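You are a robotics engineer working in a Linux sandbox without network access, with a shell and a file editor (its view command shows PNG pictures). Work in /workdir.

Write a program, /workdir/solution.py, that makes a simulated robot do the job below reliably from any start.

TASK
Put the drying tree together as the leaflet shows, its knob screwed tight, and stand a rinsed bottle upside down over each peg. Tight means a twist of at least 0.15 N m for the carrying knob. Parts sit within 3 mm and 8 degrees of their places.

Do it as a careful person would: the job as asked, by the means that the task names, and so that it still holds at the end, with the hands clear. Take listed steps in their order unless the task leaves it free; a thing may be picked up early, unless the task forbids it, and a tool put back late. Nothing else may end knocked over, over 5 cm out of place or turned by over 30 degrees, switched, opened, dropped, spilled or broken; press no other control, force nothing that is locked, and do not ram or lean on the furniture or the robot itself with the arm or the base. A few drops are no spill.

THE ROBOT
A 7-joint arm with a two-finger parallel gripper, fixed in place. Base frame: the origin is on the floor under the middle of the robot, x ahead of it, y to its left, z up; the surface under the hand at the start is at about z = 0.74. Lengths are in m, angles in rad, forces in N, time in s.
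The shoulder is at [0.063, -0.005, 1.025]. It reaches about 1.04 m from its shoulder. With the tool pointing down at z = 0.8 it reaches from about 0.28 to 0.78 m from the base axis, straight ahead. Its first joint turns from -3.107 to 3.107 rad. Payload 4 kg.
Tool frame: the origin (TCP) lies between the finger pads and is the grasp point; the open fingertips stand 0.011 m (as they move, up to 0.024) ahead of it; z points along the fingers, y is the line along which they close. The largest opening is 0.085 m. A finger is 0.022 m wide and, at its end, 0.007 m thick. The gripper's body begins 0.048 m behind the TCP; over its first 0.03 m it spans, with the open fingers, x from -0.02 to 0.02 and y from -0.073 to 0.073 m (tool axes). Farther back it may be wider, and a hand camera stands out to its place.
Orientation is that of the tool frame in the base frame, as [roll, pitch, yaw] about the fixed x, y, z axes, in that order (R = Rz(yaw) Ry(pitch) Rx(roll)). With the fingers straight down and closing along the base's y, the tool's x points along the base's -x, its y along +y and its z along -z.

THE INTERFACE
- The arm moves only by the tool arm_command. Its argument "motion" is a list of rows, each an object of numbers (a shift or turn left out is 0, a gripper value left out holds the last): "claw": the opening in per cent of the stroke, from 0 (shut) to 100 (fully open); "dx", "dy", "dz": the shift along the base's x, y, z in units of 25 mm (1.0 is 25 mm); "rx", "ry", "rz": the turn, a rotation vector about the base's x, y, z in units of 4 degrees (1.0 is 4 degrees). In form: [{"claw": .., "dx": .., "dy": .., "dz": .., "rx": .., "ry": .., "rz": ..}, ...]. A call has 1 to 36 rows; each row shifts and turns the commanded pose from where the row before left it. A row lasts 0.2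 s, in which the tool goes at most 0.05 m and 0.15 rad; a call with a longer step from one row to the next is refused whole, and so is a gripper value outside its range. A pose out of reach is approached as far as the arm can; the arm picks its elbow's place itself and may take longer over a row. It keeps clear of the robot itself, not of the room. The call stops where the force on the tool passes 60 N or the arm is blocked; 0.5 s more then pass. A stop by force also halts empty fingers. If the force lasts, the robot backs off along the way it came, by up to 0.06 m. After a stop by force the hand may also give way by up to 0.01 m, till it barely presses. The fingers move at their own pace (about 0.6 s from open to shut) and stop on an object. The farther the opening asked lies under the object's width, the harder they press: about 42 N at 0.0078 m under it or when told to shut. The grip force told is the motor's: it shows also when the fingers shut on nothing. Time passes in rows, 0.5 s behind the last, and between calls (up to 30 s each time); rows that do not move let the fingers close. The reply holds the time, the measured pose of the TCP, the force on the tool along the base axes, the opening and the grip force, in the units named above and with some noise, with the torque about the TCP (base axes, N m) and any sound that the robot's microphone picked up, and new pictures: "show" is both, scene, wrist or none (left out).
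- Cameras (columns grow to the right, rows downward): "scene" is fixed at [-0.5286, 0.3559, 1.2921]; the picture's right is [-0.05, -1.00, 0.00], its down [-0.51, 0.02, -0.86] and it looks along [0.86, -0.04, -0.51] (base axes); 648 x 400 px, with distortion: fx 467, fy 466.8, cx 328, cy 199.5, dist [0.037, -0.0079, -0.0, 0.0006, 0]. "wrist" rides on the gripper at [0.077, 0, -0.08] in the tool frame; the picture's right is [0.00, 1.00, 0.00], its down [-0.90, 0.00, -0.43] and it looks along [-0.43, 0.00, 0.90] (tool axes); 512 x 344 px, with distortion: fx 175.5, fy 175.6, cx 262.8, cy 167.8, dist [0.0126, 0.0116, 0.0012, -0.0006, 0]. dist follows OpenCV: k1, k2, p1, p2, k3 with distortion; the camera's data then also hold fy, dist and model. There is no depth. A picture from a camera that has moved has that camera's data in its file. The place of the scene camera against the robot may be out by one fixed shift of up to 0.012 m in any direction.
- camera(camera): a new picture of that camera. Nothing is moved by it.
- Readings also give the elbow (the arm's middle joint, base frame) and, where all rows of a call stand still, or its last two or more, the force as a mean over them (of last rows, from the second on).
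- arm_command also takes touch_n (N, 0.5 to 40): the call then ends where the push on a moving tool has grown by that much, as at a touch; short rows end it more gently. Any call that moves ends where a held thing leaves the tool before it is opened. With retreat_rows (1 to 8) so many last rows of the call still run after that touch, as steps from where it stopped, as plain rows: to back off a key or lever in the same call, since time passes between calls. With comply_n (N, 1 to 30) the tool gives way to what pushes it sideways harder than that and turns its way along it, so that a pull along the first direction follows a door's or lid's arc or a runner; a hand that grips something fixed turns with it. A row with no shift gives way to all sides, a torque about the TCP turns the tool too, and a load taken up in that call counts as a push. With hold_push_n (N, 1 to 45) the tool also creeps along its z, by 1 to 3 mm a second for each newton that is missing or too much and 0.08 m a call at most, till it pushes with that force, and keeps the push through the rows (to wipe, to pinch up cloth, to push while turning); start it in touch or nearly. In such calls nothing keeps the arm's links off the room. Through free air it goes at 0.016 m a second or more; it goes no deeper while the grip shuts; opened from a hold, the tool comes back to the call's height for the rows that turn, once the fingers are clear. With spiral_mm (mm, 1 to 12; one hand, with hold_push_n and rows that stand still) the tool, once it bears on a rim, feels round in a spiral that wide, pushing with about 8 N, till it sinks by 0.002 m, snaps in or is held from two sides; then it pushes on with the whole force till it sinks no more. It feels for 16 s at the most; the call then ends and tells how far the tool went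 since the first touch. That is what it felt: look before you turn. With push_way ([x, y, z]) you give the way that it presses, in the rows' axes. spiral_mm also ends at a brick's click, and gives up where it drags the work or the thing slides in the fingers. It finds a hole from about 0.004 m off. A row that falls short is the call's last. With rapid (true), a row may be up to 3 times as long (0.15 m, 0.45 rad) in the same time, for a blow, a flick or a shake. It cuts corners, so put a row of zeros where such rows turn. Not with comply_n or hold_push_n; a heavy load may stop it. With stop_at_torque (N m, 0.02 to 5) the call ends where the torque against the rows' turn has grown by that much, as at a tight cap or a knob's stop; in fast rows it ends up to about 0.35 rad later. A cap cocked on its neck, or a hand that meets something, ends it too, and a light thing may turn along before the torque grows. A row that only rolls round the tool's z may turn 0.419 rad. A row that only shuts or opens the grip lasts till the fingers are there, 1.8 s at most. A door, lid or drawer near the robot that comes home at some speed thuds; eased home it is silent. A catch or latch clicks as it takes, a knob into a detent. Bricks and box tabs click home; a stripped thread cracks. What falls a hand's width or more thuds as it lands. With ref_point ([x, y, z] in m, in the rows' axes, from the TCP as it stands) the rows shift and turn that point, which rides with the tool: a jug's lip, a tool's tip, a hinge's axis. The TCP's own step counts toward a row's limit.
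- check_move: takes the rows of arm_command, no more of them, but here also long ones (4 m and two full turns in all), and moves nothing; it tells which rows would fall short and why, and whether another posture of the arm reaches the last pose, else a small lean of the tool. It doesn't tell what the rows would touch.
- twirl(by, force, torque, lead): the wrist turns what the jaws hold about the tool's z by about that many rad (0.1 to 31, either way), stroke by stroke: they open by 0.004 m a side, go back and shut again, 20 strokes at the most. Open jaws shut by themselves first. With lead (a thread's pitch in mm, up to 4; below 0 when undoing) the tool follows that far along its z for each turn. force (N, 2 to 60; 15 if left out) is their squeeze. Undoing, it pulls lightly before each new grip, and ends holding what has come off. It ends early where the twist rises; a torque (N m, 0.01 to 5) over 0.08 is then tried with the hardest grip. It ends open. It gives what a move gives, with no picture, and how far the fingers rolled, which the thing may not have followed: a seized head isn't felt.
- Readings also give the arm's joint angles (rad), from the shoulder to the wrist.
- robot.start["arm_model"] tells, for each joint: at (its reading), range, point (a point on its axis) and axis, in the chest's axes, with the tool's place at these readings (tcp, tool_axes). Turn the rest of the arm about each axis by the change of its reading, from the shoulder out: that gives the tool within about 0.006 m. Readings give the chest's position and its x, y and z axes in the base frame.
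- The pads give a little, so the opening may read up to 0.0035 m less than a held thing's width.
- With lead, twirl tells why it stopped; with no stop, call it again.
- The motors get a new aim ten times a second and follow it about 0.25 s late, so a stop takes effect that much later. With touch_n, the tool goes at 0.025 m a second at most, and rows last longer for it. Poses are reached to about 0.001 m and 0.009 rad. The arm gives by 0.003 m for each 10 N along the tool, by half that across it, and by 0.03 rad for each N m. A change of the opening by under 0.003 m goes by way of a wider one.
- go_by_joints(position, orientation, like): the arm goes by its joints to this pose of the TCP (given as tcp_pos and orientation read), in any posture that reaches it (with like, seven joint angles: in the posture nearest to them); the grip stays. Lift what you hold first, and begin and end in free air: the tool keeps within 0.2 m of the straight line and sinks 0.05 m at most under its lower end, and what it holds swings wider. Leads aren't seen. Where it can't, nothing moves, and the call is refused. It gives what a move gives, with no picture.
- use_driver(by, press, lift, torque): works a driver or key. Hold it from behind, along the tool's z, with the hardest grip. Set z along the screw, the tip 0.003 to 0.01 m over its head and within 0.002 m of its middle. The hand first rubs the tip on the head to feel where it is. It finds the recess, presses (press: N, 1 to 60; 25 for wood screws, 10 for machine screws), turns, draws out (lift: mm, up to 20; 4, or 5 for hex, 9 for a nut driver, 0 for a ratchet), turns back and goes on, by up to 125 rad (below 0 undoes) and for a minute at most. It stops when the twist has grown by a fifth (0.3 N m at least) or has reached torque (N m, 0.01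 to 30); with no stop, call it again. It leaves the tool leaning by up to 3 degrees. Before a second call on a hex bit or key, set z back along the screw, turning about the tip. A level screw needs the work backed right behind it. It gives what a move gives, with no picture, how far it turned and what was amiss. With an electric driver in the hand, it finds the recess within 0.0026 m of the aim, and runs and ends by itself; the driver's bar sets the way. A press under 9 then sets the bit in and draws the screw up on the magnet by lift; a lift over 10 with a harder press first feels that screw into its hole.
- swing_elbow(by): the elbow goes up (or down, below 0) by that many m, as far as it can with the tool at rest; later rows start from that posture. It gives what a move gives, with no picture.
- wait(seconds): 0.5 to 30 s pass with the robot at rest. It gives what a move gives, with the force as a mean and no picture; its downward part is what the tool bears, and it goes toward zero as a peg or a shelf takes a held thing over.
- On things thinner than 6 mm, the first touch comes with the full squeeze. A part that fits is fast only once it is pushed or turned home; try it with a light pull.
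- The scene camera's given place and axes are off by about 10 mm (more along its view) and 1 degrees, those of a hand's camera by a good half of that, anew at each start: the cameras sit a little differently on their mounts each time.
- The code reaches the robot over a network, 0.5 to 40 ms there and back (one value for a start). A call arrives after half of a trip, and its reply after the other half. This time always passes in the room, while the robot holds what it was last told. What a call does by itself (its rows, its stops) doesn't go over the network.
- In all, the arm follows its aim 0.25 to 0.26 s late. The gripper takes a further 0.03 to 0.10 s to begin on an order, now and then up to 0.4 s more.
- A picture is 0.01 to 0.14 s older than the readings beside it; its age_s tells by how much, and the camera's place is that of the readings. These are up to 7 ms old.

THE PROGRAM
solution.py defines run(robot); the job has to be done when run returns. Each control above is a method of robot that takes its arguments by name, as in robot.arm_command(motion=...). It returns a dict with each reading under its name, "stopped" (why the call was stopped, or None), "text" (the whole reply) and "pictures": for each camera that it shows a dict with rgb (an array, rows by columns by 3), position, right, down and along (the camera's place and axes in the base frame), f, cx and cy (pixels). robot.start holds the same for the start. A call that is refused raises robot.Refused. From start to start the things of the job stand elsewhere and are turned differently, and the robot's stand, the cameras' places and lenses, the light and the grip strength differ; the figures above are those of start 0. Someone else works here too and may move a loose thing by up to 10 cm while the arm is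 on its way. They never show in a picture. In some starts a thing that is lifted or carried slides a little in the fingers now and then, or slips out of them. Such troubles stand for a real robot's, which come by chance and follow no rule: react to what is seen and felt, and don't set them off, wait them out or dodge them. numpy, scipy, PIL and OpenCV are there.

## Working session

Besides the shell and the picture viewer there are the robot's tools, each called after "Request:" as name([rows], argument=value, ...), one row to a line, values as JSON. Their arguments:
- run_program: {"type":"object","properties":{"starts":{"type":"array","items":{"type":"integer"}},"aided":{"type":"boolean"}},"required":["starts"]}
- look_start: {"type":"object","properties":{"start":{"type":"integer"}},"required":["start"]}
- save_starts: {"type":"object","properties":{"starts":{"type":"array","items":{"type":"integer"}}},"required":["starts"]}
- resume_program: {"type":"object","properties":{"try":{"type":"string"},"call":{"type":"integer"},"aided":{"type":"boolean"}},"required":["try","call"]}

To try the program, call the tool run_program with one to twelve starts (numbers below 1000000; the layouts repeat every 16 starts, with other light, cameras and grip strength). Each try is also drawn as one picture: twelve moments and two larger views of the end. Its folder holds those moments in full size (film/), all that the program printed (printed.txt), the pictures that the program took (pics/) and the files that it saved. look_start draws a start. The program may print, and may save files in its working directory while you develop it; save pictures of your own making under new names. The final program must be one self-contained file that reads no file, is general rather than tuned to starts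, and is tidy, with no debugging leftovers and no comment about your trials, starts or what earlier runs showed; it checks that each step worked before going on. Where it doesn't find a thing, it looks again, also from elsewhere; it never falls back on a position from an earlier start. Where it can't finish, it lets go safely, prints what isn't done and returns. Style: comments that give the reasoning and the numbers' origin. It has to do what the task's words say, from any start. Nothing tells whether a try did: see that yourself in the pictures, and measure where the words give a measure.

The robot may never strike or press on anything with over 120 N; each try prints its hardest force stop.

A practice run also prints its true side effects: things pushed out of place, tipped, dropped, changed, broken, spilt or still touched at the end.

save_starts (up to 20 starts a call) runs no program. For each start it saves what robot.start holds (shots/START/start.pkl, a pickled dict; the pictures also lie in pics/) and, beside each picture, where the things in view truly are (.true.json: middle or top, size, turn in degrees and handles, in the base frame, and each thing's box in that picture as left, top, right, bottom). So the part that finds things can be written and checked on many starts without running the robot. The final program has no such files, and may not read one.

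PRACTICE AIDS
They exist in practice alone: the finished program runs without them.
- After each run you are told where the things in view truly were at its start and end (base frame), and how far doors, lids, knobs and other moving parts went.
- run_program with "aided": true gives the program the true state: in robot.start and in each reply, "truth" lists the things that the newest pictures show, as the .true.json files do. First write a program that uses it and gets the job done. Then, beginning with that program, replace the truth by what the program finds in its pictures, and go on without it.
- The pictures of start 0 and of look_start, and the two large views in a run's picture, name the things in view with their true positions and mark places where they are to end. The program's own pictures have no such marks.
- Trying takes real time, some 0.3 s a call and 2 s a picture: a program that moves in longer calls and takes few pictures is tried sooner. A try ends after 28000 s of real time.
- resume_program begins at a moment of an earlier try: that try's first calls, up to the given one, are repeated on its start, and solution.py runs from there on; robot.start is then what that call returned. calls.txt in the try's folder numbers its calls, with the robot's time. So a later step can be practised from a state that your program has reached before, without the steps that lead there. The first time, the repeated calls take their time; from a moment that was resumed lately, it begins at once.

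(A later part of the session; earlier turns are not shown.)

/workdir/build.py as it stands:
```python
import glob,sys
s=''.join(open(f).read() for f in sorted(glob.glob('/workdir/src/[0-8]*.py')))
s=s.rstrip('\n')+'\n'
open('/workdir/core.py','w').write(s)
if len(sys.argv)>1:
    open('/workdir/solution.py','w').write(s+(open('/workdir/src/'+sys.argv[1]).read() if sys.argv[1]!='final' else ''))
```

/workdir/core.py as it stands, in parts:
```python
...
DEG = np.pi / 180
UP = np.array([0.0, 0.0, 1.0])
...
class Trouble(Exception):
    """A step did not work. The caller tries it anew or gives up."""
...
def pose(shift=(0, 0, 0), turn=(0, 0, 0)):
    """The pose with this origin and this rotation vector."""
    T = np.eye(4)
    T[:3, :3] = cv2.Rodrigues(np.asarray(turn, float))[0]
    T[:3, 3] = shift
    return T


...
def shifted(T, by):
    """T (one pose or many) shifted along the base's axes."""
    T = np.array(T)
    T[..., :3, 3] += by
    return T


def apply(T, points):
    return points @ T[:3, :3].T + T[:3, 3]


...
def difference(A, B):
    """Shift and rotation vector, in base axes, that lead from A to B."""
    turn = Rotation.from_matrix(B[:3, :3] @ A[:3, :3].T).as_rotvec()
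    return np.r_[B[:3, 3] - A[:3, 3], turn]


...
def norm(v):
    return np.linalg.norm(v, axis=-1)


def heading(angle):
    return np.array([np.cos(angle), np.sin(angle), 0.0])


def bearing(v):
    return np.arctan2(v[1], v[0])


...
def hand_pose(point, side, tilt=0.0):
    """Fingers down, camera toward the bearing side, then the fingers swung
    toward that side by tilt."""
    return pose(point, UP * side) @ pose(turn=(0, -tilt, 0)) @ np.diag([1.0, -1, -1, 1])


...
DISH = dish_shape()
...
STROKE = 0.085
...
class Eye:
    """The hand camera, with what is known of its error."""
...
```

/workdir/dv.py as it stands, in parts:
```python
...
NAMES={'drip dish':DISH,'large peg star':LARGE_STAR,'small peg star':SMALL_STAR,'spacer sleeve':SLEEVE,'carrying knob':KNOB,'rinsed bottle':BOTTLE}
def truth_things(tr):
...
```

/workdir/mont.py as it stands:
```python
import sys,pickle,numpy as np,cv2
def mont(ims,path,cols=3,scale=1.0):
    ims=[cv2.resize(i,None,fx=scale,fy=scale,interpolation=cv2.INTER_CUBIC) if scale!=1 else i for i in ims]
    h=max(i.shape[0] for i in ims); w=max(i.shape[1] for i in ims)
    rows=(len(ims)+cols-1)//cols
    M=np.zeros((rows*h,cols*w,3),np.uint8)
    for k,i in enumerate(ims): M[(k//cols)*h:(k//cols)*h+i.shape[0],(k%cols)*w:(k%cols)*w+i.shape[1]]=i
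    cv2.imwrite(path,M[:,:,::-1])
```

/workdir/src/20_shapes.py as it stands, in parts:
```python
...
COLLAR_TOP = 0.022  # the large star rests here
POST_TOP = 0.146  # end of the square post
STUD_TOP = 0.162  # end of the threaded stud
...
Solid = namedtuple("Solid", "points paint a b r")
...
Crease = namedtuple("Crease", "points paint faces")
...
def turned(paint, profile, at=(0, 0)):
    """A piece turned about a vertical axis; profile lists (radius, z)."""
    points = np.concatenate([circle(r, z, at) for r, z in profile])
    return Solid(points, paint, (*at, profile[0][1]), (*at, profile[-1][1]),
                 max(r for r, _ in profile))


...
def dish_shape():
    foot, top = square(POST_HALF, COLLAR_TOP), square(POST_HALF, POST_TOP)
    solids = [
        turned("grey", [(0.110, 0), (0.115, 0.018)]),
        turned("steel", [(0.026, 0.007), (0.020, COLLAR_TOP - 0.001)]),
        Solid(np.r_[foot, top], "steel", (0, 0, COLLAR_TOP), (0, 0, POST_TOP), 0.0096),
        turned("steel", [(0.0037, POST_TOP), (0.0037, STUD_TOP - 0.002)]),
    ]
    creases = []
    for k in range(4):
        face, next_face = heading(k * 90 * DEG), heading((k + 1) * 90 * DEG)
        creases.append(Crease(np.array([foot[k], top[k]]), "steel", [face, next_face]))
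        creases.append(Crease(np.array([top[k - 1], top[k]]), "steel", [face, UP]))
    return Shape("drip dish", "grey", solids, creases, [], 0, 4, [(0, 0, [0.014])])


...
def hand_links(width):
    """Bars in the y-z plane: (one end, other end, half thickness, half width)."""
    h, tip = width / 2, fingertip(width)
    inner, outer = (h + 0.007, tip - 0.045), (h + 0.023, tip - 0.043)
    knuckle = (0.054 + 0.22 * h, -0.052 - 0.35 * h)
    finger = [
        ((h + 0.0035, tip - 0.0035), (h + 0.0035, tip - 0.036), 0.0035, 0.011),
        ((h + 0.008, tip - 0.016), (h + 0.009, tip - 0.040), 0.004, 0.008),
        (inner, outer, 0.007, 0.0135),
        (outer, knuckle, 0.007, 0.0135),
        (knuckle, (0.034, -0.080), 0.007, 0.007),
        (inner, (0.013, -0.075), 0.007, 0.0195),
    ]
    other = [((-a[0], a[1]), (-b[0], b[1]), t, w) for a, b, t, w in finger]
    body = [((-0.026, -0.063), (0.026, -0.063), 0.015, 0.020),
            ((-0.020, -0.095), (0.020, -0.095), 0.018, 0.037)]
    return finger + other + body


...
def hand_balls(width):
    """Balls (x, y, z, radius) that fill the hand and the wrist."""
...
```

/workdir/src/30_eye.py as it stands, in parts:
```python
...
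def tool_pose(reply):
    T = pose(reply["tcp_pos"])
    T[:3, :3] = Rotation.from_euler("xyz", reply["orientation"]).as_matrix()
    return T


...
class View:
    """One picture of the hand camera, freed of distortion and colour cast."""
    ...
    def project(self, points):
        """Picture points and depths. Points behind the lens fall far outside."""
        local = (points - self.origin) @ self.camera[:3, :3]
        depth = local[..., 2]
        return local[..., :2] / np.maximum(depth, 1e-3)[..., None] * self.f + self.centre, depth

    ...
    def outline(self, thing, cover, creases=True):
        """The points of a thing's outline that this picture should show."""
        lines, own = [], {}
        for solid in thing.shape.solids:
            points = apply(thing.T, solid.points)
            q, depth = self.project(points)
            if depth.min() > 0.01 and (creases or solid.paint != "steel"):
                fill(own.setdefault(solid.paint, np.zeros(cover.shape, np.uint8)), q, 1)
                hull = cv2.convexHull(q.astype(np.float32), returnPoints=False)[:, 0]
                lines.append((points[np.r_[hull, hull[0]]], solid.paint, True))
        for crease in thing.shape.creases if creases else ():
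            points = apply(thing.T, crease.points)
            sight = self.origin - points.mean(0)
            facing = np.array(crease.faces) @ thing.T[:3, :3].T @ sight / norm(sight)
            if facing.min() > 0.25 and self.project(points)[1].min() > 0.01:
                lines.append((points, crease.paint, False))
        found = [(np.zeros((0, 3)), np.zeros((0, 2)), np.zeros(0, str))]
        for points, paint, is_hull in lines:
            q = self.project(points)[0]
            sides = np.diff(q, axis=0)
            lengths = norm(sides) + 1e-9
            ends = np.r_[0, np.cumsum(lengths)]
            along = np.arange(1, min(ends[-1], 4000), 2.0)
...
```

View /workdir/start0/pics/000_scene.png

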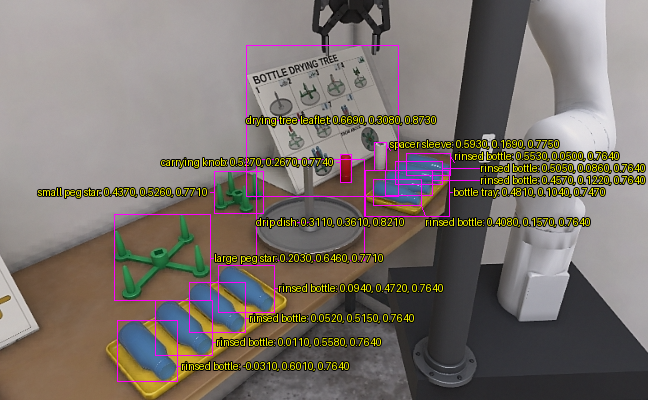

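View /workdir/start0/pics/000_wrist.png

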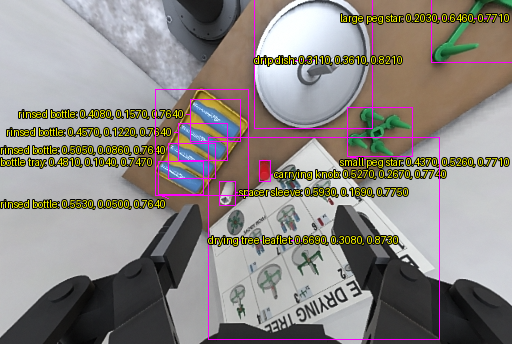

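```bash
cd /workdir && cat solution.py xlib.py; nproc; free -g; python3 -c "
import pickle,json
st=pickle.load(open('shots/0/start.pkl','rb'))
print({k:v for k,v in st.items() if k!='pictures'})
"; ls shots/0 shots/0/pics; cat shots/0/pics/*wrist.true.json | head -c 1500
```

```text
import numpy as np, pickle
from scipy.spatial.transform import Rotation as Ro
np.set_printoptions(precision=3,suppress=True,linewidth=160)
Z=np.array([0,0,1.])
u=lambda az:np.array([np.cos(az),np.sin(az),0])
rad=np.radians
def Rt(az,tilt=0,roll=0):
    return Ro.from_euler('z',az).as_matrix()@Ro.from_euler('x',roll).as_matrix()@Ro.from_euler('y',-tilt).as_matrix()@np.diag([1.,-1,-1])
class A:
    def __init__(s,robot):
        s.r=robot; s.take(robot.start); s.claw=100; s.out=[]; s.cp=s.p.copy(); s.cR=s.R.copy(); s.log=[]
    def take(s,r):
        s.last=r; s.p=np.array(r['tcp_pos']); s.R=Ro.from_euler('xyz',r['orientation']).as_matrix()
    def rows(s,p,R,step=.04):
        d=np.array(p)-s.cp; rv=Ro.from_matrix(R@s.cR.T).as_rotvec()
        n=int(max(1,np.ceil(np.linalg.norm(d)/step),np.ceil(np.linalg.norm(rv)/0.13)))
        return [dict(claw=s.claw,dx=d[0]/n/.025,dy=d[1]/n/.025,dz=d[2]/n/.025,rx=np.degrees(rv[0])/n/4,ry=np.degrees(rv[1])/n/4,rz=np.degrees(rv[2])/n/4)]*n
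    def rep(s,p,R,tag=''):
        r=s.last
        print(tag,r['clock'],np.round(1000*(s.p-p),1),np.round(1000*Ro.from_matrix(s.R@R.T).as_rotvec()),str(r['stopped'])[:40],r['wrist_force'],r['wrist_torque'],r['gripper_width'],r['grasp_force'],[k+':'+str(r[k])[:200] for k in r if k not in KEYS and not k.startswith('stopped')],file=LOG,flush=True)
    def go(s,p,R=None,show=None,step=.04,still=0,tag='',**kw):
        if R is None: R=s.cR
        q0=s.last['joint angles']; rows=s.rows(p,R,step)+[dict(claw=s.claw)]*still
        a=dict(motion=rows,**kw)
        if show:a['show']=show
        s.take(s.r.arm_command(**a)); s.log.append((q0,rows,s.last['joint angles']))
        s.rep(p,R,tag); s.cp=np.array(p); s.cR=R
        if s.last['stopped']: s.cp=s.p.copy(); s.cR=s.R.copy()
        return s.last
    def look(s,name,p=None,R=None,show='wrist',**k):
        r=s.go(s.cp if p is None else p,R,show=show,tag=name,**k); r['name']=name; s.out.append(r); return r
    def save(s): pickle.dump((s.out,s.log),open('looks.pkl','wb'))
KEYS=['stopped','text','clock','tcp_pos','orientation','wrist_force','wrist_torque','gripper_width','grasp_force','joint angles','elbow','chest position','chest axes','pictures','truth',"joints allow a turn about the tool's z of"]
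LOG=open('log.txt','w')
def run(robot):
    a=A(robot); st=robot.start
    T={}
    def note(r):
        for t in r.get('truth',[]): T[t['name']]=t
    note(st)
    p=a.p.copy(); az=np.arctan2(p[1],p[0]-.06); S=np.array([.06,0,0])
    a.go(p+Z*(1.08-p[2]))
    P=S+u(az)*.46+Z*1.06; R=Rt(az,rad(20))
    r=robot.go_by_joints(position=list(P),orientation=list(Ro.from_matrix(R).as_euler('xyz')),like=[az,.1,0,1.7,0,1.0,0]); a.take(r); a.cp=P; a.cR=R; a.rep(P,R,'gbj'); print(r['text'],file=LOG)
    for d in (0,35,0,-35):
        k=az+rad(d)
        if d==0 and a.out: a.go(S+u(k)*.46+Z*1.06,Rt(k,rad(20))); continue
        note(a.look('wide',S+u(k)*.46+Z*1.06,Rt(k,rad(20))))
    D=np.array(T['drip dish']['centre']); D[2]=.74; az=np.arctan2(D[1],D[0]-.06)
    a.go(D+Z*.3,Rt(az))
    for d,t,off,h in ((-55,0,.03,.21),(-110,25,-.04,.19),(-55,0,0,.25),(0,0,.03,.21),(55,0,0,.25),(110,-20,.06,.23),(75,20,0,.21)):
        k=az+rad(d)
        if off==0 and t==0: a.go(D+Z*h,Rt(k)); continue
        note(a.look('cal',D+u(k)*off+Z*h,Rt(k,rad(t))))
    a.go(D+Z*.3,Rt(az))
    w=np.radians(T['drip dish']['yaw']); w=rad(-45) if np.degrees(az)>25 else rad(-90)
    for s in (.28,-.3):
        P=D+u(w)*s+u(w+np.pi/2)*.02+Z*.26
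        note(a.look('side',P,Rt(w+np.pi/2,rad(20)))); a.go(D+Z*.3,Rt(az))
    a.out.insert(0,dict(st,name='start')); a.save()
import numpy as np, pickle
from scipy.spatial.transform import Rotation as Ro
np.set_printoptions(precision=3,suppress=True,linewidth=160)
Z=np.array([0,0,1.])
u=lambda az:np.array([np.cos(az),np.sin(az),0])
rad=np.radians
def Rt(az,tilt=0,roll=0):
    return Ro.from_euler('z',az).as_matrix()@Ro.from_euler('x',roll).as_matrix()@Ro.from_euler('y',-tilt).as_matrix()@np.diag([1.,-1,-1])
class A:
    def __init__(s,robot):
        s.r=robot; s.take(robot.start); s.claw=100; s.out=[]; s.cp=s.p.copy(); s.cR=s.R.copy(); s.log=[]
    def take(s,r):
        s.last=r; s.p=np.array(r['tcp_pos']); s.R=Ro.from_euler('xyz',r['orientation']).as_matrix()
    def rows(s,p,R,step=.04):
        d=np.array(p)-s.cp; rv=Ro.from_matrix(R@s.cR.T).as_rotvec()
        n=int(max(1,np.ceil(np.linalg.norm(d)/step),np.ceil(np.linalg.norm(rv)/0.13)))
        return [dict(claw=s.claw,dx=d[0]/n/.025,dy=d[1]/n/.025,dz=d[2]/n/.025,rx=np.degrees(rv[0])/n/4,ry=np.degrees(rv[1])/n/4,rz=np.degrees(rv[2])/n/4)]*n
    def rep(s,p,R,tag=''):
        r=s.last
        print(tag,r['clock'],np.round(1000*(s.p-p),1),np.round(1000*Ro.from_matrix(s.R@R.T).as_rotvec()),str(r['stopped'])[:40],r['wrist_force'],r['wrist_torque'],r['gripper_width'],r['grasp_force'],[k+':'+str(r[k])[:200] for k in r if k not in KEYS and not k.startswith('stopped')],file=LOG,flush=True)
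    def go(s,p,R=None,show=None,step=.04,still=0,tag='',**kw):
        if R is None: R=s.cR
        q0=s.last['joint angles']; rows=s.rows(p,R,step)+[dict(claw=s.claw)]*still
        a=dict(motion=rows,**kw)
        if show:a['show']=show
        s.take(s.r.arm_command(**a)); s.log.append((q0,rows,s.last['joint angles']))
        s.rep(p,R,tag); s.cp=np.array(p); s.cR=R
        if s.last['stopped']: s.cp=s.p.copy(); s.cR=s.R.copy()
        return s.last
    def look(s,name,p=None,R=None,show='wrist',**k):
        r=s.go(s.cp if p is None else p,R,show=show,tag=name,**k); r['name']=name; s.out.append(r); return r
    def save(s): pickle.dump((s.out,s.log),open('looks.pkl','wb'))
KEYS=['stopped','text','clock','tcp_pos','orientation','wrist_force','wrist_torque','gripper_width','grasp_force','joint angles','elbow','chest position','chest axes','pictures','truth',"joints allow a turn about the tool's z of"]
LOG=open('log.txt','w')
2
               total        used        free      shared  buff/cache   available
Mem:               3           0           3           0           0           3
Swap:              0           0           0
{'stopped': None, 'text': 'clock: 0.0\ntcp_pos: [0.4087, 0.2688, 1.0905]\norientation: [-3.141, 0.0, -3.141]\nwrist_force: [-0.2, 0.9, 0.5]\nwrist_torque: [0.01, 0.0, 0.03]\ngripper_width: 0.0851\ngrasp_force: 0.0\njoint angles: [0.545, 0.314, -0.159, 1.342, 0.049, 1.491, 2.442]\nelbow: [0.1723, 0.0612, 1.4235]\nchest position: [-0.0001, 0.0001, 1.0249]\nchest axes: [[1.0, 0.0, 0.0], [0.0, 1.0, 0.0], [0.0, 0.0, 1.0]]', 'clock': 0.0, 'tcp_pos': [0.4087, 0.2688, 1.0905], 'orientation': [-3.141, 0.0, -3.141], 'wrist_force': [-0.2, 0.9, 0.5], 'wrist_torque': [0.01, 0.0, 0.03], 'gripper_width': 0.0851, 'grasp_force': 0.0, 'joint angles': [0.545, 0.314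, -0.159, 1.342, 0.049, 1.491, 2.442], 'elbow': [0.1723, 0.0612, 1.4235], 'chest position': [-0.0001, 0.0001, 1.0249], 'chest axes': [[1.0, 0.0, 0.0], [0.0, 1.0, 0.0], [0.0, 0.0, 1.0]], 'arm_model': {'at': [0.54384, 0.31416, -0.15882, 1.34146, 0.04904, 1.48981, 2.44259], 'range': [[-3.05433, 3.05433], [-2.19911, 2.19911], [-3.05433, 3.05433], [0.03491, 2.53073], [-3.05433, 3.05433], [-2.04204, 2.04204], [-3.05433, 3.05433]], 'point': [[0.06, 0.0, -0.1284], [0.0628, -0.0046, 0.0], [0.1217, 0.0236, 0.2001], [0.1733, 0.0621, 0.4005], [0.3282, 0.2007, 0.3839], [0.409, 0.2688, 0.3753], [0.4088, 0.2689, 0.2079]], 'axis': [[0.0, 0.0, 1.0], [-0.5174, 0.8557, 0.0], [-0.2645, -0.1599, -0.951], [-0.6396, 0.7671, 0.0489], [-0.763, -0.6413, 0.0809], [-0.6434, 0.7655, 0.0], [0.0, 0.0, 1.0]], 'slides': [False, False, False, False, False, False, False], 'tcp': [0.4088, 0.2689, 0.0658], 'tool_axes': [[-1.0, 0.0001, 0.0], [0.0001, 1.0, 0.0], [0.0, 0.0, -1.0]]}}
shots/0:
pics
start.pkl

shots/0/pics:
000_scene.json
000_scene.png
000_scene.true.json
000_wrist.json
000_wrist.png
000_wrist.true.json
{"time_s": 0.0, "things": [{"name": "drip dish", "centre": [0.311, 0.361, 0.821], "size": [0.23, 0.23, 0.162], "yaw": -45.0, "tilt": 0, "foot_top_z": [0.74, 0.902], "box": [254, -8, 372, 128]}, {"name": "large peg star", "centre": [0.203, 0.646, 0.771], "size": [0.153, 0.153, 0.062], "yaw": -65.0, "tilt": 0, "foot_top_z": [0.74, 0.802], "box": [431, -30, 556, 62]}, {"name": "spacer sleeve", "centre": [0.593, 0.169, 0.775], "size": [0.028, 0.028, 0.07], "yaw": 123.0, "tilt": 0, "foot_top_z": [0.74, 0.81], "box": [219, 181, 235, 205]}, {"name": "small peg star", "centre": [0.437, 0.526, 0.771], "size": [0.119, 0.119, 0.062], "yaw": -61.0, "tilt": 0, "foot_top_z": [0.74, 0.802], "box": [347, 107, 412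, 156]}, {"name": "rinsed bottle", "centre": [-0.031, 0.601, 0.764], "size": [0.04, 0.04, 0.11], "yaw": -46.0, "tilt": 90, "foot_top_z": [0.743, 0.784]}, {"name": "rinsed bottle", "centre": [0.011, 0.558, 0.764], "size": [0.04, 0.04, 0.11], "yaw": -46.0, "tilt": 90, "foot_top_z": [0.743, 0.784]}, {"name": "rinsed bottle", "centre": [0.052, 0.515, 0.764], "size": [0.04, 0.04, 0.11], "yaw": -46.0, "tilt": 90, "foot_top_z": [0.743, 0.784]}, {"name": "rinsed bottle", "centre": [0.094, 0.472, 0.764], "size": [0.04, 0.04, 0.11], "yaw": -46.0, "tilt": 90, "foot_top_z": [0.743, 0.784]}, {"name": "rinsed bottle", "centre": [0.408, 0.157, 0.764], "size": [0.04, 0.04, 0.11], "yaw": -36.0, "tilt": 90, "foot_top_z": [0.743, 0.784], "box": [190, 99, 240, 141]}, {"name": "rinsed bottle", "centre": 
```

```bash
cd /workdir && cat > g.py <<'E'
import pickle,numpy as np
from mont import mont
ims=[pickle.load(open(f'shots/{s}/start.pkl','rb'))['pictures']['scene']['rgb'] for s in range(16)]
mont(ims,'v/m1.png',4,.72)
for s in range(16):
    st=pickle.load(open(f'shots/{s}/start.pkl','rb')); p=st['pictures']['scene']
    print(s,np.round(p['position'],2),np.round(p['along'],2),st['tcp_pos'],st['joint angles'],st['chest position'])
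E
python3 g.py
```

```text
0 [-0.53  0.36  1.29] [ 0.86 -0.04 -0.51] [0.4087, 0.2688, 1.0905] [0.545, 0.314, -0.159, 1.342, 0.049, 1.491, 2.442] [-0.0001, 0.0001, 1.0249]
1 [-0.63  0.62  1.58] [ 0.78 -0.24 -0.58] [0.281, 0.3639, 1.0446] [1.012, 0.29, -0.014, 1.518, 0.003, 1.333, 2.115] [0.0001, 0.0002, 1.0247]
2 [-0.07  0.68  1.44] [ 0.54 -0.54 -0.65] [0.4601, -0.0075, 1.0653] [2.201, -0.773, 1.384, 1.574, 0.764, 1.698, 2.374] [0.0003, -0.0001, 1.0248]
3 [-0.51  0.48  1.21] [ 0.91 -0.05 -0.41] [0.2971, 0.3012, 1.0311] [0.817, 0.204, -0.103, 1.679, 0.023, 1.258, 2.218] [-0.0001, -0.0001, 1.0249]
4 [-1.04  0.58  1.71] [ 0.85 -0.1  -0.52] [0.0833, 0.4521, 1.0695] [1.466, 0.344, -0.075, 1.363, 0.028, 1.435, 1.6] [0.0, -0.0001, 1.0246]
5 [-0.05  0.06  2.1 ] [ 0.33 -0.06 -0.94] [0.3434, 0.3297, 1.0741] [0.834, 0.298, -0.033, 1.41, 0.01, 1.431, 2.274] [-0.0001, -0.0001, 1.0247]
6 [-0.25  0.52  1.58] [ 0.59 -0.11 -0.8 ] [0.4757, 0.2626, 1.0279] [0.387, 0.473, -0.283, 1.319, 0.131, 1.367, 2.473] [0.0, 0.0001, 1.025]
7 [-0.63  0.37  1.62] [ 0.79  0.03 -0.61] [0.0622, 0.4635, 1.0536] [1.607, 0.374, 0.066, 1.368, -0.024, 1.401, 1.6] [0.0, -0.0001, 1.0248]
8 [-0.68  0.63  1.66] [ 0.73 -0.18 -0.65] [0.3253, 0.2993, 1.0051] [0.749, 0.264, -0.12, 1.689, 0.033, 1.19, 2.264] [0.0001, 0.0, 1.0249]
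9 [-0.24  0.26  1.58] [ 0.58 -0.   -0.82] [0.4705, 0.0973, 1.0114] [-0.41, 0.461, -0.955, 1.588, 0.386, 1.293, 2.539] [0.0001, -0.0, 1.0247]
10 [-0.35  0.32  1.59] [ 0.63  0.09 -0.77] [0.2509, 0.3853, 1.0818] [1.052, 0.286, -0.077, 1.405, 0.021, 1.45, 2.014] [-0.0002, -0.0001, 1.0249]
11 [0.14 0.2  1.79] [ 0.28  0.16 -0.95] [0.2714, 0.3711, 0.9975] [1.033, 0.328, -0.023, 1.621, 0.009, 1.192, 2.084] [0.0, -0.0001, 1.0249]
12 [ 0.38 -0.25  1.66] [ 0.09  0.53 -0.84] [0.1677, 0.4282, 1.0347] [1.337, 0.332, 0.023, 1.492, -0.007, 1.318, 1.827] [0.0002, -0.0, 1.0249]
13 [0.03 0.48 1.57] [ 0.41 -0.46 -0.79] [0.4245, 0.1769, 1.0316] [-0.037, 0.318, -0.654, 1.599, 0.199, 1.295, 2.494] [0.0002, 0.0, 1.025]
14 [-0.5   0.51  1.27] [ 0.87 -0.03 -0.49] [0.2333, 0.3965, 1.0205] [1.161, 0.319, 0.007, 1.555, -0.002, 1.267, 1.988] [0.0001, 0.0001, 1.0246]
15 [-0.12  0.45  1.43] [ 0.61 -0.5  -0.61] [0.2746, -0.3687, 1.0678] [-1.045, 0.281, 0.002, 1.456, 0.0, 1.405, -2.094] [-0.0002, 0.0, 1.0248]
```

View /workdir/v/m1.png

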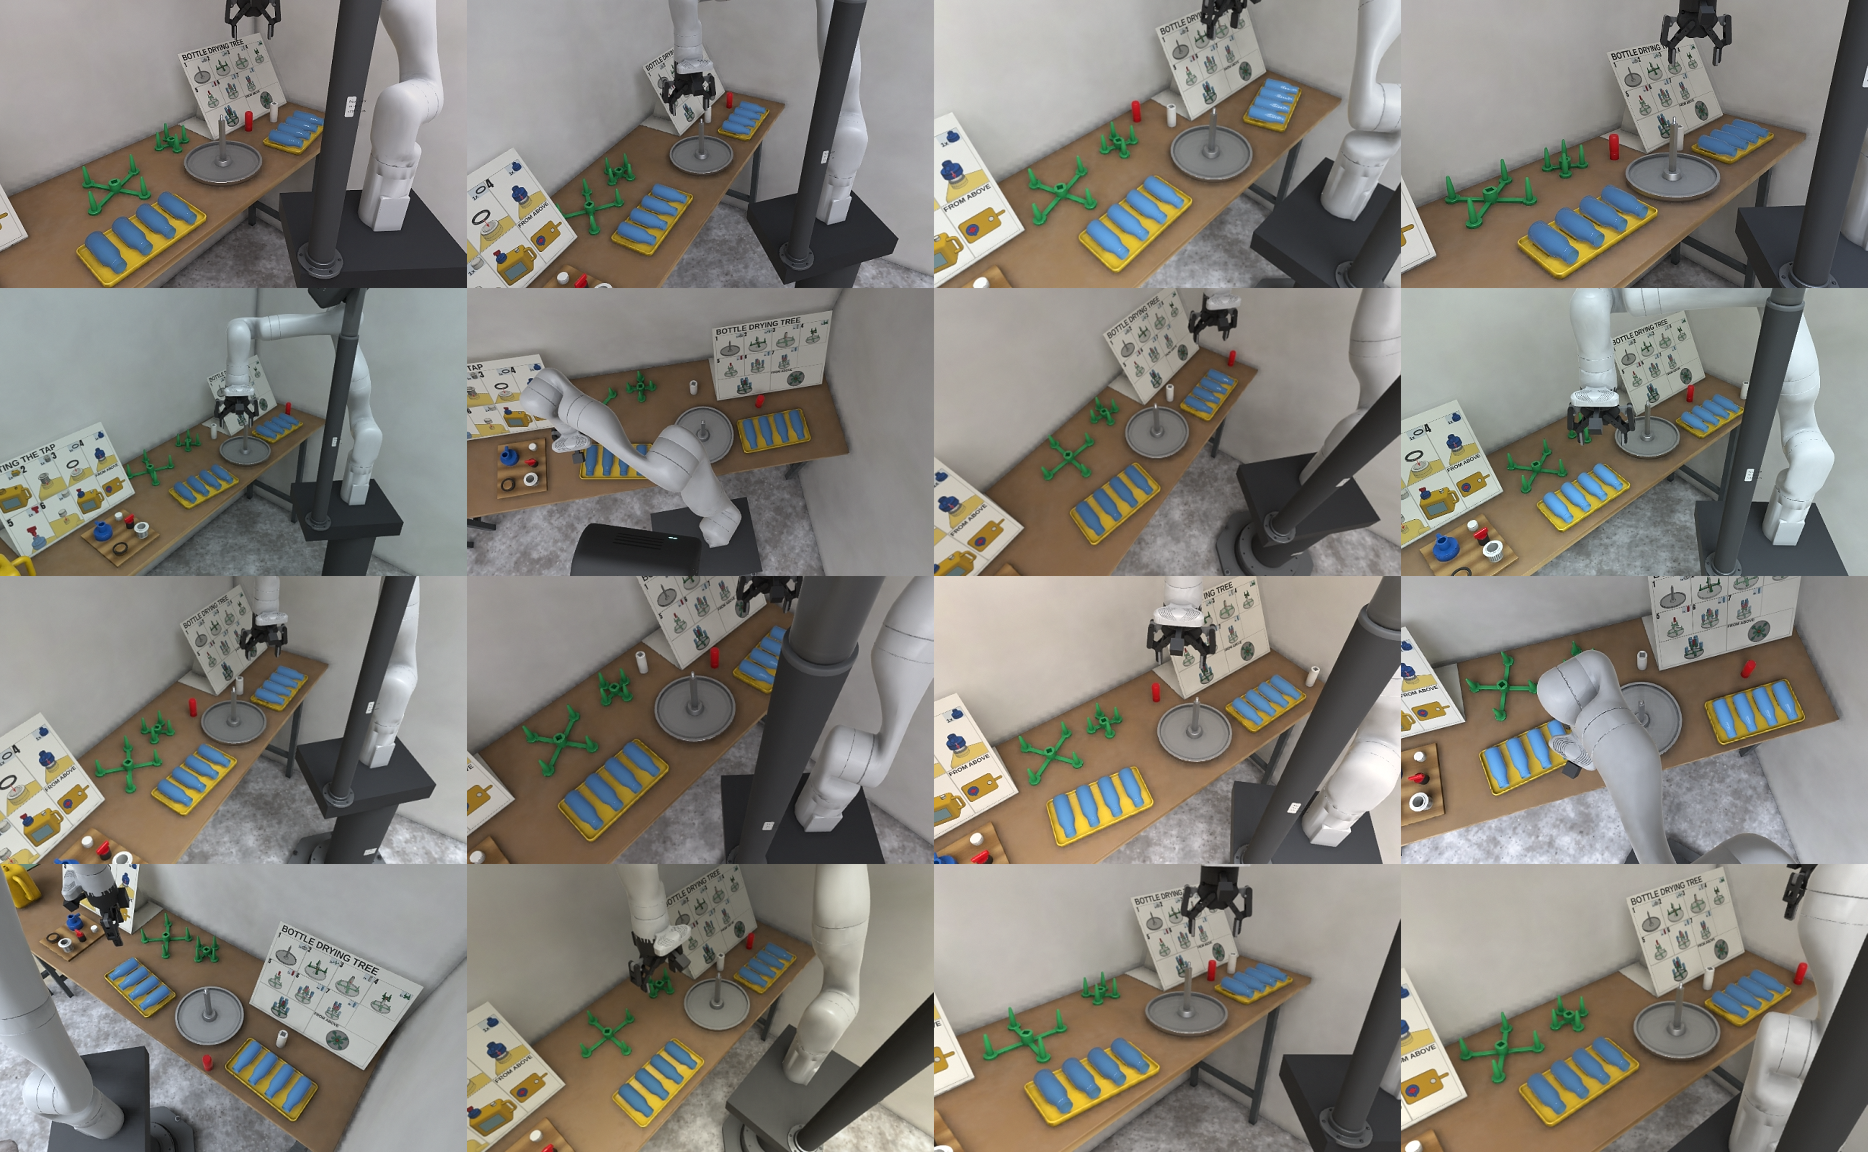

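```bash
cd /workdir && cat > g.py <<'E'
from dv import *
ims=[]
for s in (2,5,7,10):
    o,log=pickle.load(open(f'runs/007_start{s}/looks.pkl','rb'))
    eye=Eye(o[0]['pictures']['wrist']['rgb']); V=[View(x,eye) for x in o]
    D=[t for t in truth_things(o[6]['truth']) if t.shape is DISH][0]
    for v in V[4:10]:
        q=v.project(apply(D.T,np.array([[0,0,.11]])))[0][0]
        ims.append(cv2.getRectSubPix(np.clip(v.rgb,0,255).astype(np.uint8),(100,100),tuple(map(float,q))))
mont(ims,'v/m1.png',6,3)
for s in range(16):
    import json
    tr=json.load(open(f'shots/{s}/pics/000_scene.true.json'))['things']
    print(s,sorted({t['name'] for t in tr}) if s==5 else '',[round(np.degrees(np.arctan2(t['centre'][1],t['centre'][0]-.06))) for t in tr if t['name'] in NAMES])
E
python3 g.py
```

```text
0  [55, 78, 18, 54, 99, 95, 91, 86, 24, 17, 11, 6, 30]
1  [36, 72, 16, 57, 83, 78, 72, 66, 12, 6, 2, -2, 4]
2  [13, 42, 6, 23, 56, 52, 48, 42, -26, -33, -38, -41, 11]
3  [54, 78, 35, 62, 92, 87, 83, 77, 27, 20, 13, 7, 53]
4  [48, 74, 47, 56, 85, 82, 77, 72, 28, 22, 17, 11, 8]
5 ['bottle tray', 'carrying knob', 'drip dish', 'large peg star', 'rinsed bottle', 'small peg star', 'spacer sleeve', 'strainer cup', 'tap spigot'] [-2, 35, -1, 18, 51, 47, 43, 37, -30, -37, -43, -48, -29]
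6  [59, 73, 41, 58, 90, 87, 84, 80, 38, 31, 24, 18, 8]
7  [43, 73, -3, 55, 85, 81, 76, 70, 22, 16, 10, 5, 16]
8  [57, 80, 38, 67, 92, 88, 84, 79, 34, 26, 19, 13, 57]
9  [42, 72, 43, 53, 89, 84, 78, 71, 12, 7, 2, -2, 24]
10  [53, 82, -4, 68, 96, 93, 90, 86, 28, 20, 13, 7, 52]
11  [44, 71, 40, 54, 84, 79, 74, 68, 18, 12, 7, 3, 14]
12  [42, 74, 16, 59, 86, 81, 76, 69, 15, 9, 3, -2, 20]
13  [-6, 29, -23, 4, 53, 48, 42, 35, -34, -41, -47, -52, -40]
14  [57, 80, 24, 60, 93, 90, 87, 83, 33, 26, 20, 14, 33]
15  [-21, 25, -39, 7, 35, 27, 19, 11, -45, -50, -54, -58, -66]
```

View /workdir/v/m1.png

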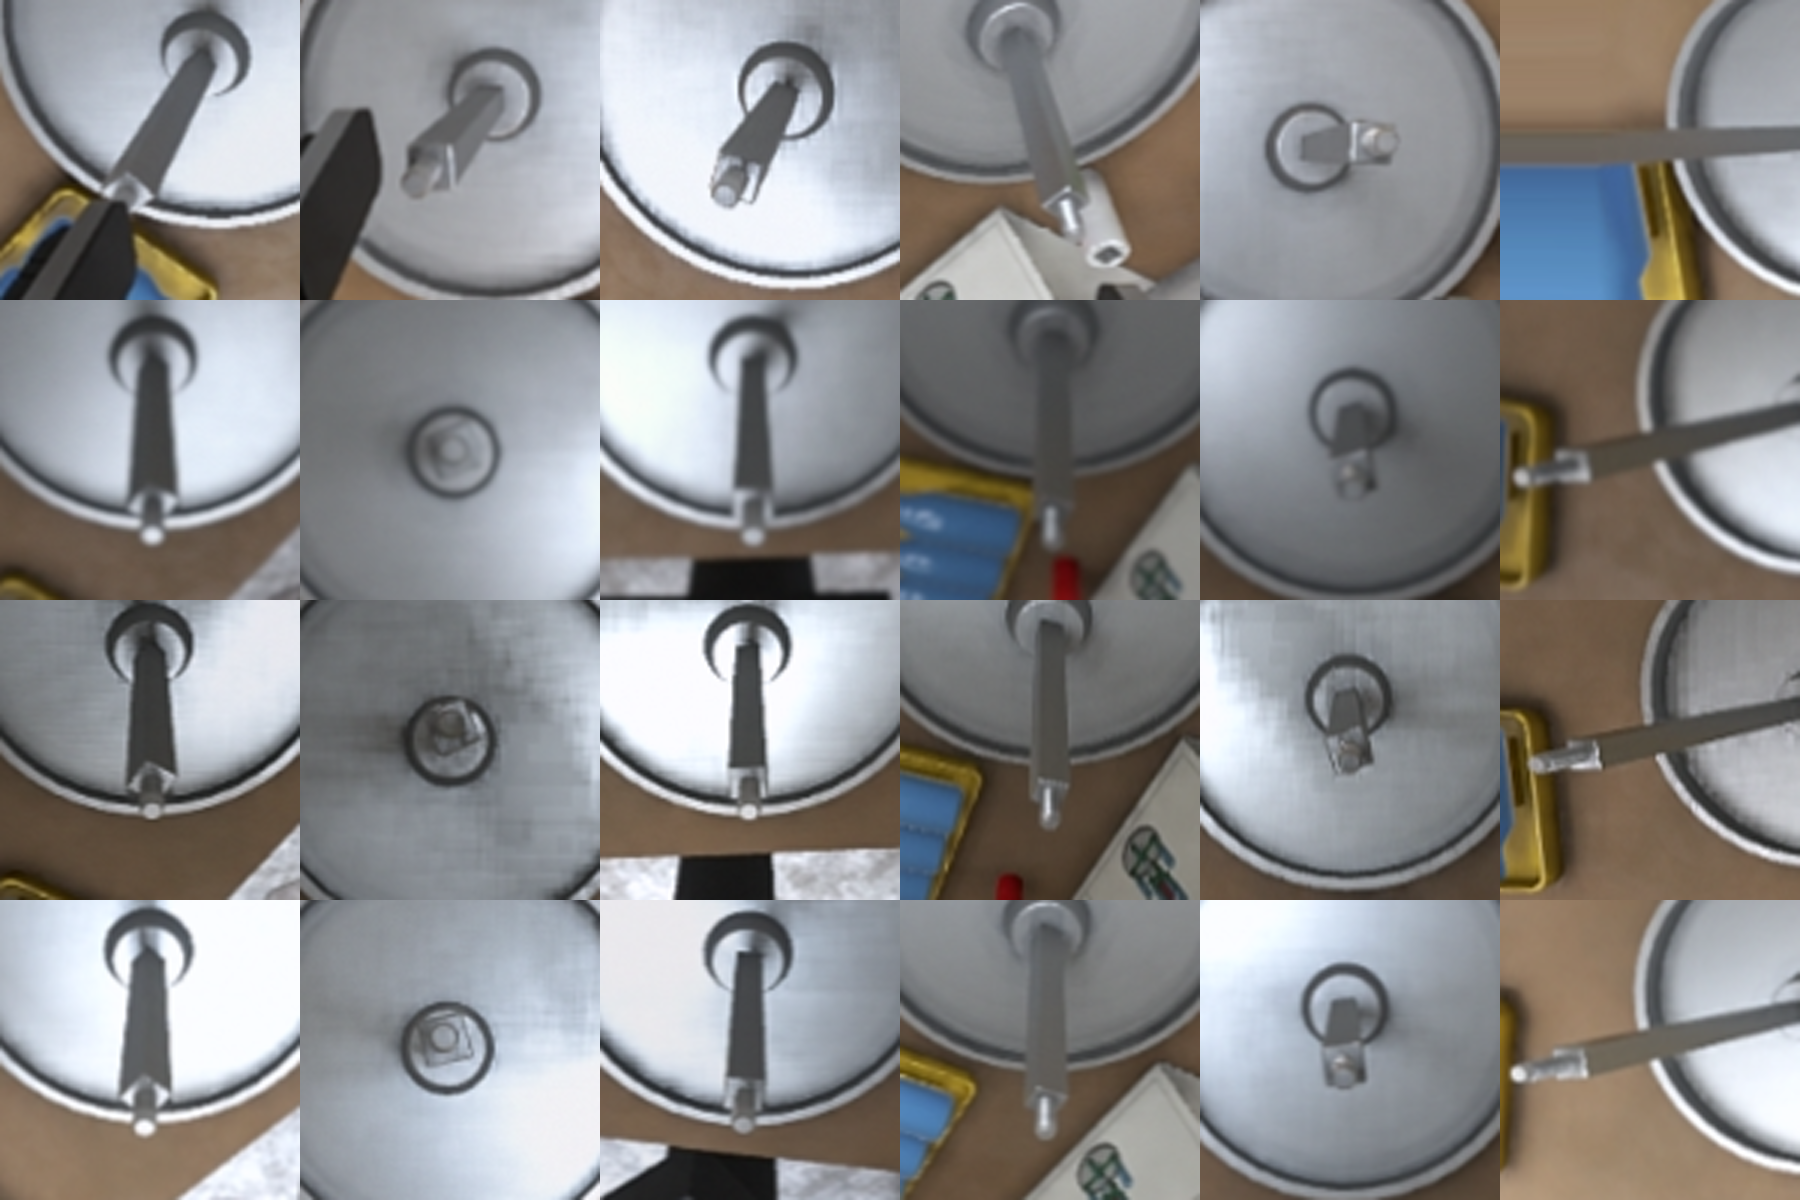

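```bash
cd /workdir && python3 - <<'E'
import re
p='src/20_shapes.py'; s=open(p).read()
s=s.replace('''        Solid(np.r_[foot, top], "steel", (0, 0, COLLAR_TOP), (0, 0, POST_TOP), 0.0096),
        turned("steel", [(0.0037, POST_TOP), (0.0037, STUD_TOP - 0.002)]),
    ]
    creases = []
    for k in range(4):
        face, next_face = heading(k * 90 * DEG), heading((k + 1) * 90 * DEG)
        creases.append(Crease(np.array([foot[k], top[k]]), "steel", [face, next_face]))
        creases.append(Crease(np.array([top[k - 1], top[k]]), "steel", [face, UP]))
''','''        Solid(np.r_[foot, top], "dark", (0, 0, COLLAR_TOP), (0, 0, POST_TOP), 0.0096),
        turned("steel", [(0.0037, POST_TOP), (0.0037, STUD_TOP)]),
    ]
    creases = [Crease(top[[k - 1, k]], "steel", [heading(k * 90 * DEG), UP]) for k in range(4)]
''')
s=s.replace('''    body = [((-0.026, -0.063), (0.026, -0.063), 0.015, 0.020),''','''    body = [((-0.026, -0.063), (0.026, -0.063), 0.015, 0.020),''')
open(p,'w').write(s)
p='src/30_eye.py'; s=open(p).read()
s=s.replace('''            if depth.min() > 0.01 and (creases or solid.paint != "steel"):''','''            if depth.min() > 0.01 and solid.paint in (thing.shape.paint, creases and "dark"):''')
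s=s.replace("facing.min() > 0.25","facing.min() > 0.12")
open(p,'w').write(s)
E
python3 build.py && python3 t1.py
```

```text
2 [0.97 1.   1.03] dish guesses 0.93/69 0.65/65 0.53/61 - 0.91/3 0.79/3 0.94/5 0.91/1 0.92/3 0.93/2 0.82/1
   [-1.43  3.39 -4.16  1.23  1.48 -0.62] [-0.93  3.02 -4.1   0.31  0.05 -0.38] err [-0.62 -0.42] -2.0 [1.0, 1.0, 1.0, 0.97, 1.0] 0.9s
   [-0.31  3.01 -4.14  0.19 -1.82 -0.35] rms 0.6266918335874068 dish [-0.57 -0.46] -0.9
4 [0.97 0.99 1.03] dish guesses 0.73/4 0.62/7 - 0.96/4 0.91/4(0.48) 0.86/7(0.54) 0.93/4 0.90/8 0.84/4(0.50) 0.71/5 0.77/7
   [-3.63 -3.67 -2.97 -8.79 -1.37 -0.31] [ -2.99  -4.32  -2.88 -10.47  -3.46   0.48] err [ 0.32 -0.18] 0.8 [0.99, 1.0, 0.99, 0.97, 1.0] 1.0s
   [-3.04 -4.03 -2.68 -9.79 -3.32  1.01] rms 0.593331742201273 dish [ 0.34 -0.1 ] 1.3
5 [1.03 0.99 0.98] dish guesses 0.93/6 - - 0.60/5 0.85/6 0.89/2 0.84/2 0.93/3 0.84/3 0.74/2 0.75/5
   [-1.85  0.31 -2.31  1.01  1.   -6.08] [-1.35 -1.   -2.28 -2.85 -0.61 -5.95] err [ 0.04 -0.07] 1.8 [0.99, 1.0, 0.98, 0.97, 1.0] 0.8s
   [-0.81 -0.75 -2.71 -2.08 -2.36 -7.04] rms 0.6410590175378381 dish [ 0.07 -0.06] 2.2
6 [0.98 0.99 1.04] dish guesses 0.66/13 0.81/2 0.94/5 - 0.80/4(0.46) 0.83/5(0.47) 0.80/8 0.85/7 0.80/4(0.44) 0.73/3 0.74/7
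   [-1.59 -5.99 -0.83 -3.95  0.17 -4.08] [-0.74 -7.11 -0.76 -7.19 -2.42 -4.06] err [ 0.63 -0.85] -0.3 [0.99, 1.0, 0.98, 0.97, 1.0] 0.8s
   [-0.28 -7.14 -0.93 -7.11 -3.72 -5.38] rms 0.6903382103786835 dish [ 0.64 -0.85] 0.8
7 [0.99 0.99 1.02] dish guesses 0.59/11 0.65/14 - 0.92/7 0.89/10(0.47) 0.86/10(0.51) 0.91/7 0.89/8 0.86/10(0.51) 0.74/8 0.78/9
   [-0.94  4.52 -9.08 -9.57  4.32 -2.18] [-0.73  4.39 -9.07 -9.95  3.53 -1.37] err [-0.38 -0.21] 2.9 [1.0, 1.0, 1.0, 0.97, 1.0] 0.9s
   [ 0.34  5.07 -8.3  -7.08 -0.47  3.02] rms 5.384120236229315 dish [-0.38 -0.26] 2.1
10 [0.99 0.99 1.02] dish guesses 0.92/6 0.80/6 - 0.51/8 0.93/3(0.53) 0.86/4 0.93/3 0.92/2 0.86/3(0.44) 0.71/4 0.76/2(0.43)
   [ 1.04  2.24 -3.7  -2.28  0.54 -4.25] [ 2.08  1.72 -3.59 -3.59 -2.6  -4.1 ] err [-0.34 -0.24] -0.1 [0.98, 1.0, 0.99, 0.97, 1.0] 0.9s
   [ 2.88  2.75 -3.4  -0.61 -5.93  0.31] rms 0.7213534995305789 dish [-0.34 -0.14] 0.5
12 [1.   1.   1.01] dish guesses 0.59/12 0.43/257 - 0.94/6 0.92/11(0.53) 0.85/9(0.49) 0.92/6 0.92/8 0.84/5 0.71/17 0.78/6
   [-5.34  2.55 -7.89  3.45 -7.79 -8.97] [-4.73  1.48 -7.86  0.41 -9.63 -8.87] err [-0.66  0.07] 3.0 [0.98, 1.0, 0.98, 0.97, 1.0] 0.9s
   [ -4.54   1.5   -8.03   0.55 -10.45  -5.23] rms 0.7897745486416283 dish [-0.69  0.21] 2.7
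15 [0.98 1.   1.03] dish guesses 0.65/9 - 0.74/7 - 0.76/7(0.48) 0.80/2 0.75/5 0.79/3 0.76/2 0.69/9 0.72/12
   [ -3.05  -4.12   3.18  -5.68   2.99 -13.79] [ -3.06  -4.43   3.2   -6.57   3.01 -13.72] err [ 0.07 -0.43] 0.1 [0.98, 1.0, 0.98, 0.98, 1.0] 1.2s
   [ -2.98  -4.     3.05  -5.13   2.85 -14.01] rms 0.6118264976129034 dish [ 0.07 -0.41] 0.2
```

```bash
cd /workdir && cat > src/50_arm.py <<'E'

# --------------------------------------------------------------------------
# The arm
# --------------------------------------------------------------------------

class Chain:
    """The arm's kinematics, for many postures at once."""

    def __init__(self, start):
        model = start["arm_model"]
        chest = pose(start["chest position"])
        chest[:3, :3] = np.transpose(start["chest axes"])
        tool = pose(model["tcp"])
        tool[:3, :3] = np.transpose(model["tool_axes"])
        self.tool, self.points = chest @ tool, apply(chest, np.array(model["point"]))
        self.axes = np.array(model["axis"]) @ chest[:3, :3].T
        self.at, (self.low, self.high) = np.array(model["at"]), np.transpose(model["range"])
        self.shoulder, elbow, wrist = self.points[[1, 3, 5]]
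        self.upper, self.fore = norm(elbow - self.shoulder), norm(wrist - elbow)
        self.hand = norm(self.tool[:3, 3] - wrist)

    def forward(self, q):
        """Tool poses, and a point on each joint's axis with that axis."""
        T, points, axes = np.tile(np.eye(4), (len(q), 1, 1)), [], []
        for point, axis, angles in zip(self.points, self.axes, (q - self.at).T):
            points.append(T[:, :3, :3] @ point + T[:, :3, 3])
            axes.append(T[:, :3, :3] @ axis)
            turn = np.tile(np.eye(4), (len(q), 1, 1))
            turn[:, :3, :3] = Rotation.from_rotvec(angles[:, None] * axis).as_matrix()
            turn[:, :3, 3] = point - turn[:, :3, :3] @ point
            T = T @ turn
        return T @ self.tool, np.stack(points, 1), np.stack(axes, 1)

    def solve(self, T, swing=0.0):
        """Postures for tool poses, elbow up, with joint 3 at swing; NaN where
        there is none. Solved for straight links, then corrected for the few
        millimetres by which the real ones are set off."""
        x, y, z = (T[:, :3, 3] - self.hand * T[:, :3, 2] - self.shoulder).T
        bend = (x * x + y * y + z * z - self.upper ** 2 - self.fore ** 2)
        q4 = np.arccos(np.clip(bend / (2 * self.upper * self.fore), -0.95, 0.98))
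        out, up = self.fore * np.sin(q4), self.upper + self.fore * np.cos(q4)
        ahead, aside = out * np.cos(swing), -out * np.sin(swing)
        q2 = np.arccos(np.clip(z / np.hypot(ahead, up), -1, 1)) - np.arctan2(ahead, up)
        q1 = np.arctan2(y, x) - np.arctan2(aside, ahead * np.cos(q2) + up * np.sin(q2))
        forearm = (Rotation.from_euler("ZY", np.c_[q1, q2]) *
                   Rotation.from_euler("ZY", np.c_[q4 * 0 - swing, q4]))
        W = forearm.inv().as_matrix() @ T[:, :3, :3] * (-1, -1, 1)
        q = np.c_[q1, q2, q4 * 0 + swing, q4, -np.arctan2(W[:, 1, 2], W[:, 0, 2]),
                  np.arccos(np.clip(W[:, 2, 2], -1, 1)), -np.arctan2(W[:, 2, 1], -W[:, 2, 0])]
        for _ in range(3):
            tool, points, axes = self.forward(q)
            turn = Rotation.from_matrix(T[:, :3, :3] @ tool[:, :3, :3].transpose(0, 2, 1))
            miss = np.c_[T[:, :3, 3] - tool[:, :3, 3], turn.as_rotvec()]
            J = np.concatenate([np.cross(axes, tool[:, None, :3, 3] - points), axes], 2)
            J[:, 2] = 0
            q = q + np.linalg.solve(J @ J.transpose(0, 2, 1) + 1e-4 * np.eye(7),
                                    J @ miss[..., None])[..., 0]
        q[norm(miss) > 0.003] = np.nan
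        return q

    def strain(self, q):
        """A cost for postures near a joint's end, or with the elbow or wrist
        nearly straight. Infinite where too little is left for straight moves,
        in which the arm picks its own way."""
        spare = np.c_[np.minimum(q - self.low, self.high - q), q[:, 3] - 0.3, q[:, 5] - 0.2]
        cost = np.sum(np.clip(1 - spare / 0.45, 0, 1) ** 2, 1) + 0.5 * q[:, 2] ** 2
        return np.where(spare.min(1) > 0.1, cost, np.inf)


class Arm:
    """The robot's calls, in metres, with the last readings."""

    def __init__(self, robot):
        self.robot = robot
        self.note(robot.start)

    def note(self, reply):
        self.reply, self.T = reply, tool_pose(reply)
        self.q, self.width = np.array(reply["joint angles"]), reply["gripper_width"]
        return reply

    def call(self, name, **arguments):
        try:
            return self.note(getattr(self.robot, name)(**arguments))
        except self.robot.Refused as refusal:
            raise Trouble(f"{name} was refused: {refusal}") from None

    def rows(self, T, step):
        """Equal rows from the measured pose to T."""
        move = difference(self.T, T)
        count = int(min(36, max(norm(move[:3]) / step, norm(move[3:]) / 0.1) + 1))
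        units = move / count / np.repeat([0.025, 4 * DEG], 3)
        return [dict(zip(("dx", "dy", "dz", "rx", "ry", "rz"), map(float, units)))] * count

    def line(self, T, step=0.02, **options):
        """Go straight to T. Tells whether the move ran to its end."""
        return not self.call("arm_command", motion=self.rows(T, step), **options)["stopped"]

    def can_reach(self, T):
        return not self.robot.check_move(motion=self.rows(T, 0.04)).get("would fall short")

    def by_joints(self, T, q):
        angles = Rotation.from_matrix(T[:3, :3]).as_euler("xyz")
        reply = self.call("go_by_joints", position=T[:3, 3].tolist(),
                          orientation=angles.tolist(), like=q.tolist())
        if reply["stopped"]:
            raise Trouble(f"stopped on the way: {reply['stopped']}")

    def claw(self, width):
        self.call("arm_command", motion=[{"claw": float(100 * np.clip(width / STROKE, 0, 1))}])

    def picture(self):
        """A picture after a row at rest, since it is older than its readings."""
        return self.call("arm_command", motion=[{"dx": 0.0}], show="wrist")
E
cat > src/x1.py <<'E'

import pickle
np.set_printoptions(precision=3,suppress=True,linewidth=160)
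def run(robot):
    LOG=open('log.txt','w')
    arm=Arm(robot); ch=Chain(robot.start); out=[robot.start]; TR={}
    def go(T):
        q=ch.solve(T[None])[0]; t=arm.reply['clock']; q0=arm.q
        arm.by_joints(T,q)
        print('dq %.2f t %.1f'%(abs(q-q0).max(),arm.reply['clock']-t),q,arm.q-q,difference(T,arm.T)*1000,ch.strain(q[None]),file=LOG,flush=True)
    def look():
        r=arm.picture(); out.append(r)
        for t in r.get('truth',[]): TR[t['name']]=t
    arm.line(shifted(arm.T,UP*(1.12-arm.T[2,3])))
    az=bearing(arm.T[:3,3]-ch.shoulder); S=ch.shoulder*(1,1,0)
    P=S+0.38*heading(az)+UP*1.17
    for d,t in ((-90,0),(-30,10),(30,10),(90,0)):
        go(hand_pose(P,az+d*DEG,t*DEG)); look()
    D=np.array(TR['drip dish']['centre']); D[2]=.74; az=bearing(D-S)
    go(hand_pose(D+UP*.30,az)); look()
    D=np.array(TR['drip dish']['centre']); D[2]=.74
    for d,h in ((-101,.2),(-34,.2),(34,.2),(101,.2)):
        go(hand_pose(D+UP*h,az+d*DEG)); look()
    go(hand_pose(D+UP*.30,az))
    w=-45*DEG if az>25*DEG else -90*DEG
    for s in (.25,-.3):
        go(hand_pose(D+heading(w)*s+UP*.28,w+np.pi/2,15*DEG)); look()
    pickle.dump(out,open('looks.pkl','wb'))
E
python3 build.py x1.py && cat > g.py <<'E'
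from dv import *
st=pickle.load(open('shots/0/start.pkl','rb')); ch=Chain(st)
print(ch.shoulder,ch.upper,ch.fore,ch.hand,len(hand_balls(.05)))
rng=np.random.default_rng(0)
T=np.array([hand_pose((rng.uniform(.3,.7),rng.uniform(-.4,.4),rng.uniform(.76,1)),rng.uniform(-3,3),rng.uniform(-1,1)) for _ in range(2000)])
for sw in (0,.6):
    t=time.time(); q=ch.solve(T,sw); print(time.time()-t,np.isfinite(ch.strain(q)).mean(),np.isnan(q[:,0]).mean())
    ok=np.isfinite(ch.strain(q)); print(abs(ch.forward(q[ok])[0]-T[ok]).max())
E
python3 g.py
```

```text
[ 0.06 -0.    1.02] 0.42078425588417645 0.31450662950087394 0.3095000807754336 144
0.0791463851928711 0.7685 0.092
3.6755067844840283e-07
0.08034420013427734 0.754 0.092
3.014025813374843e-07
```

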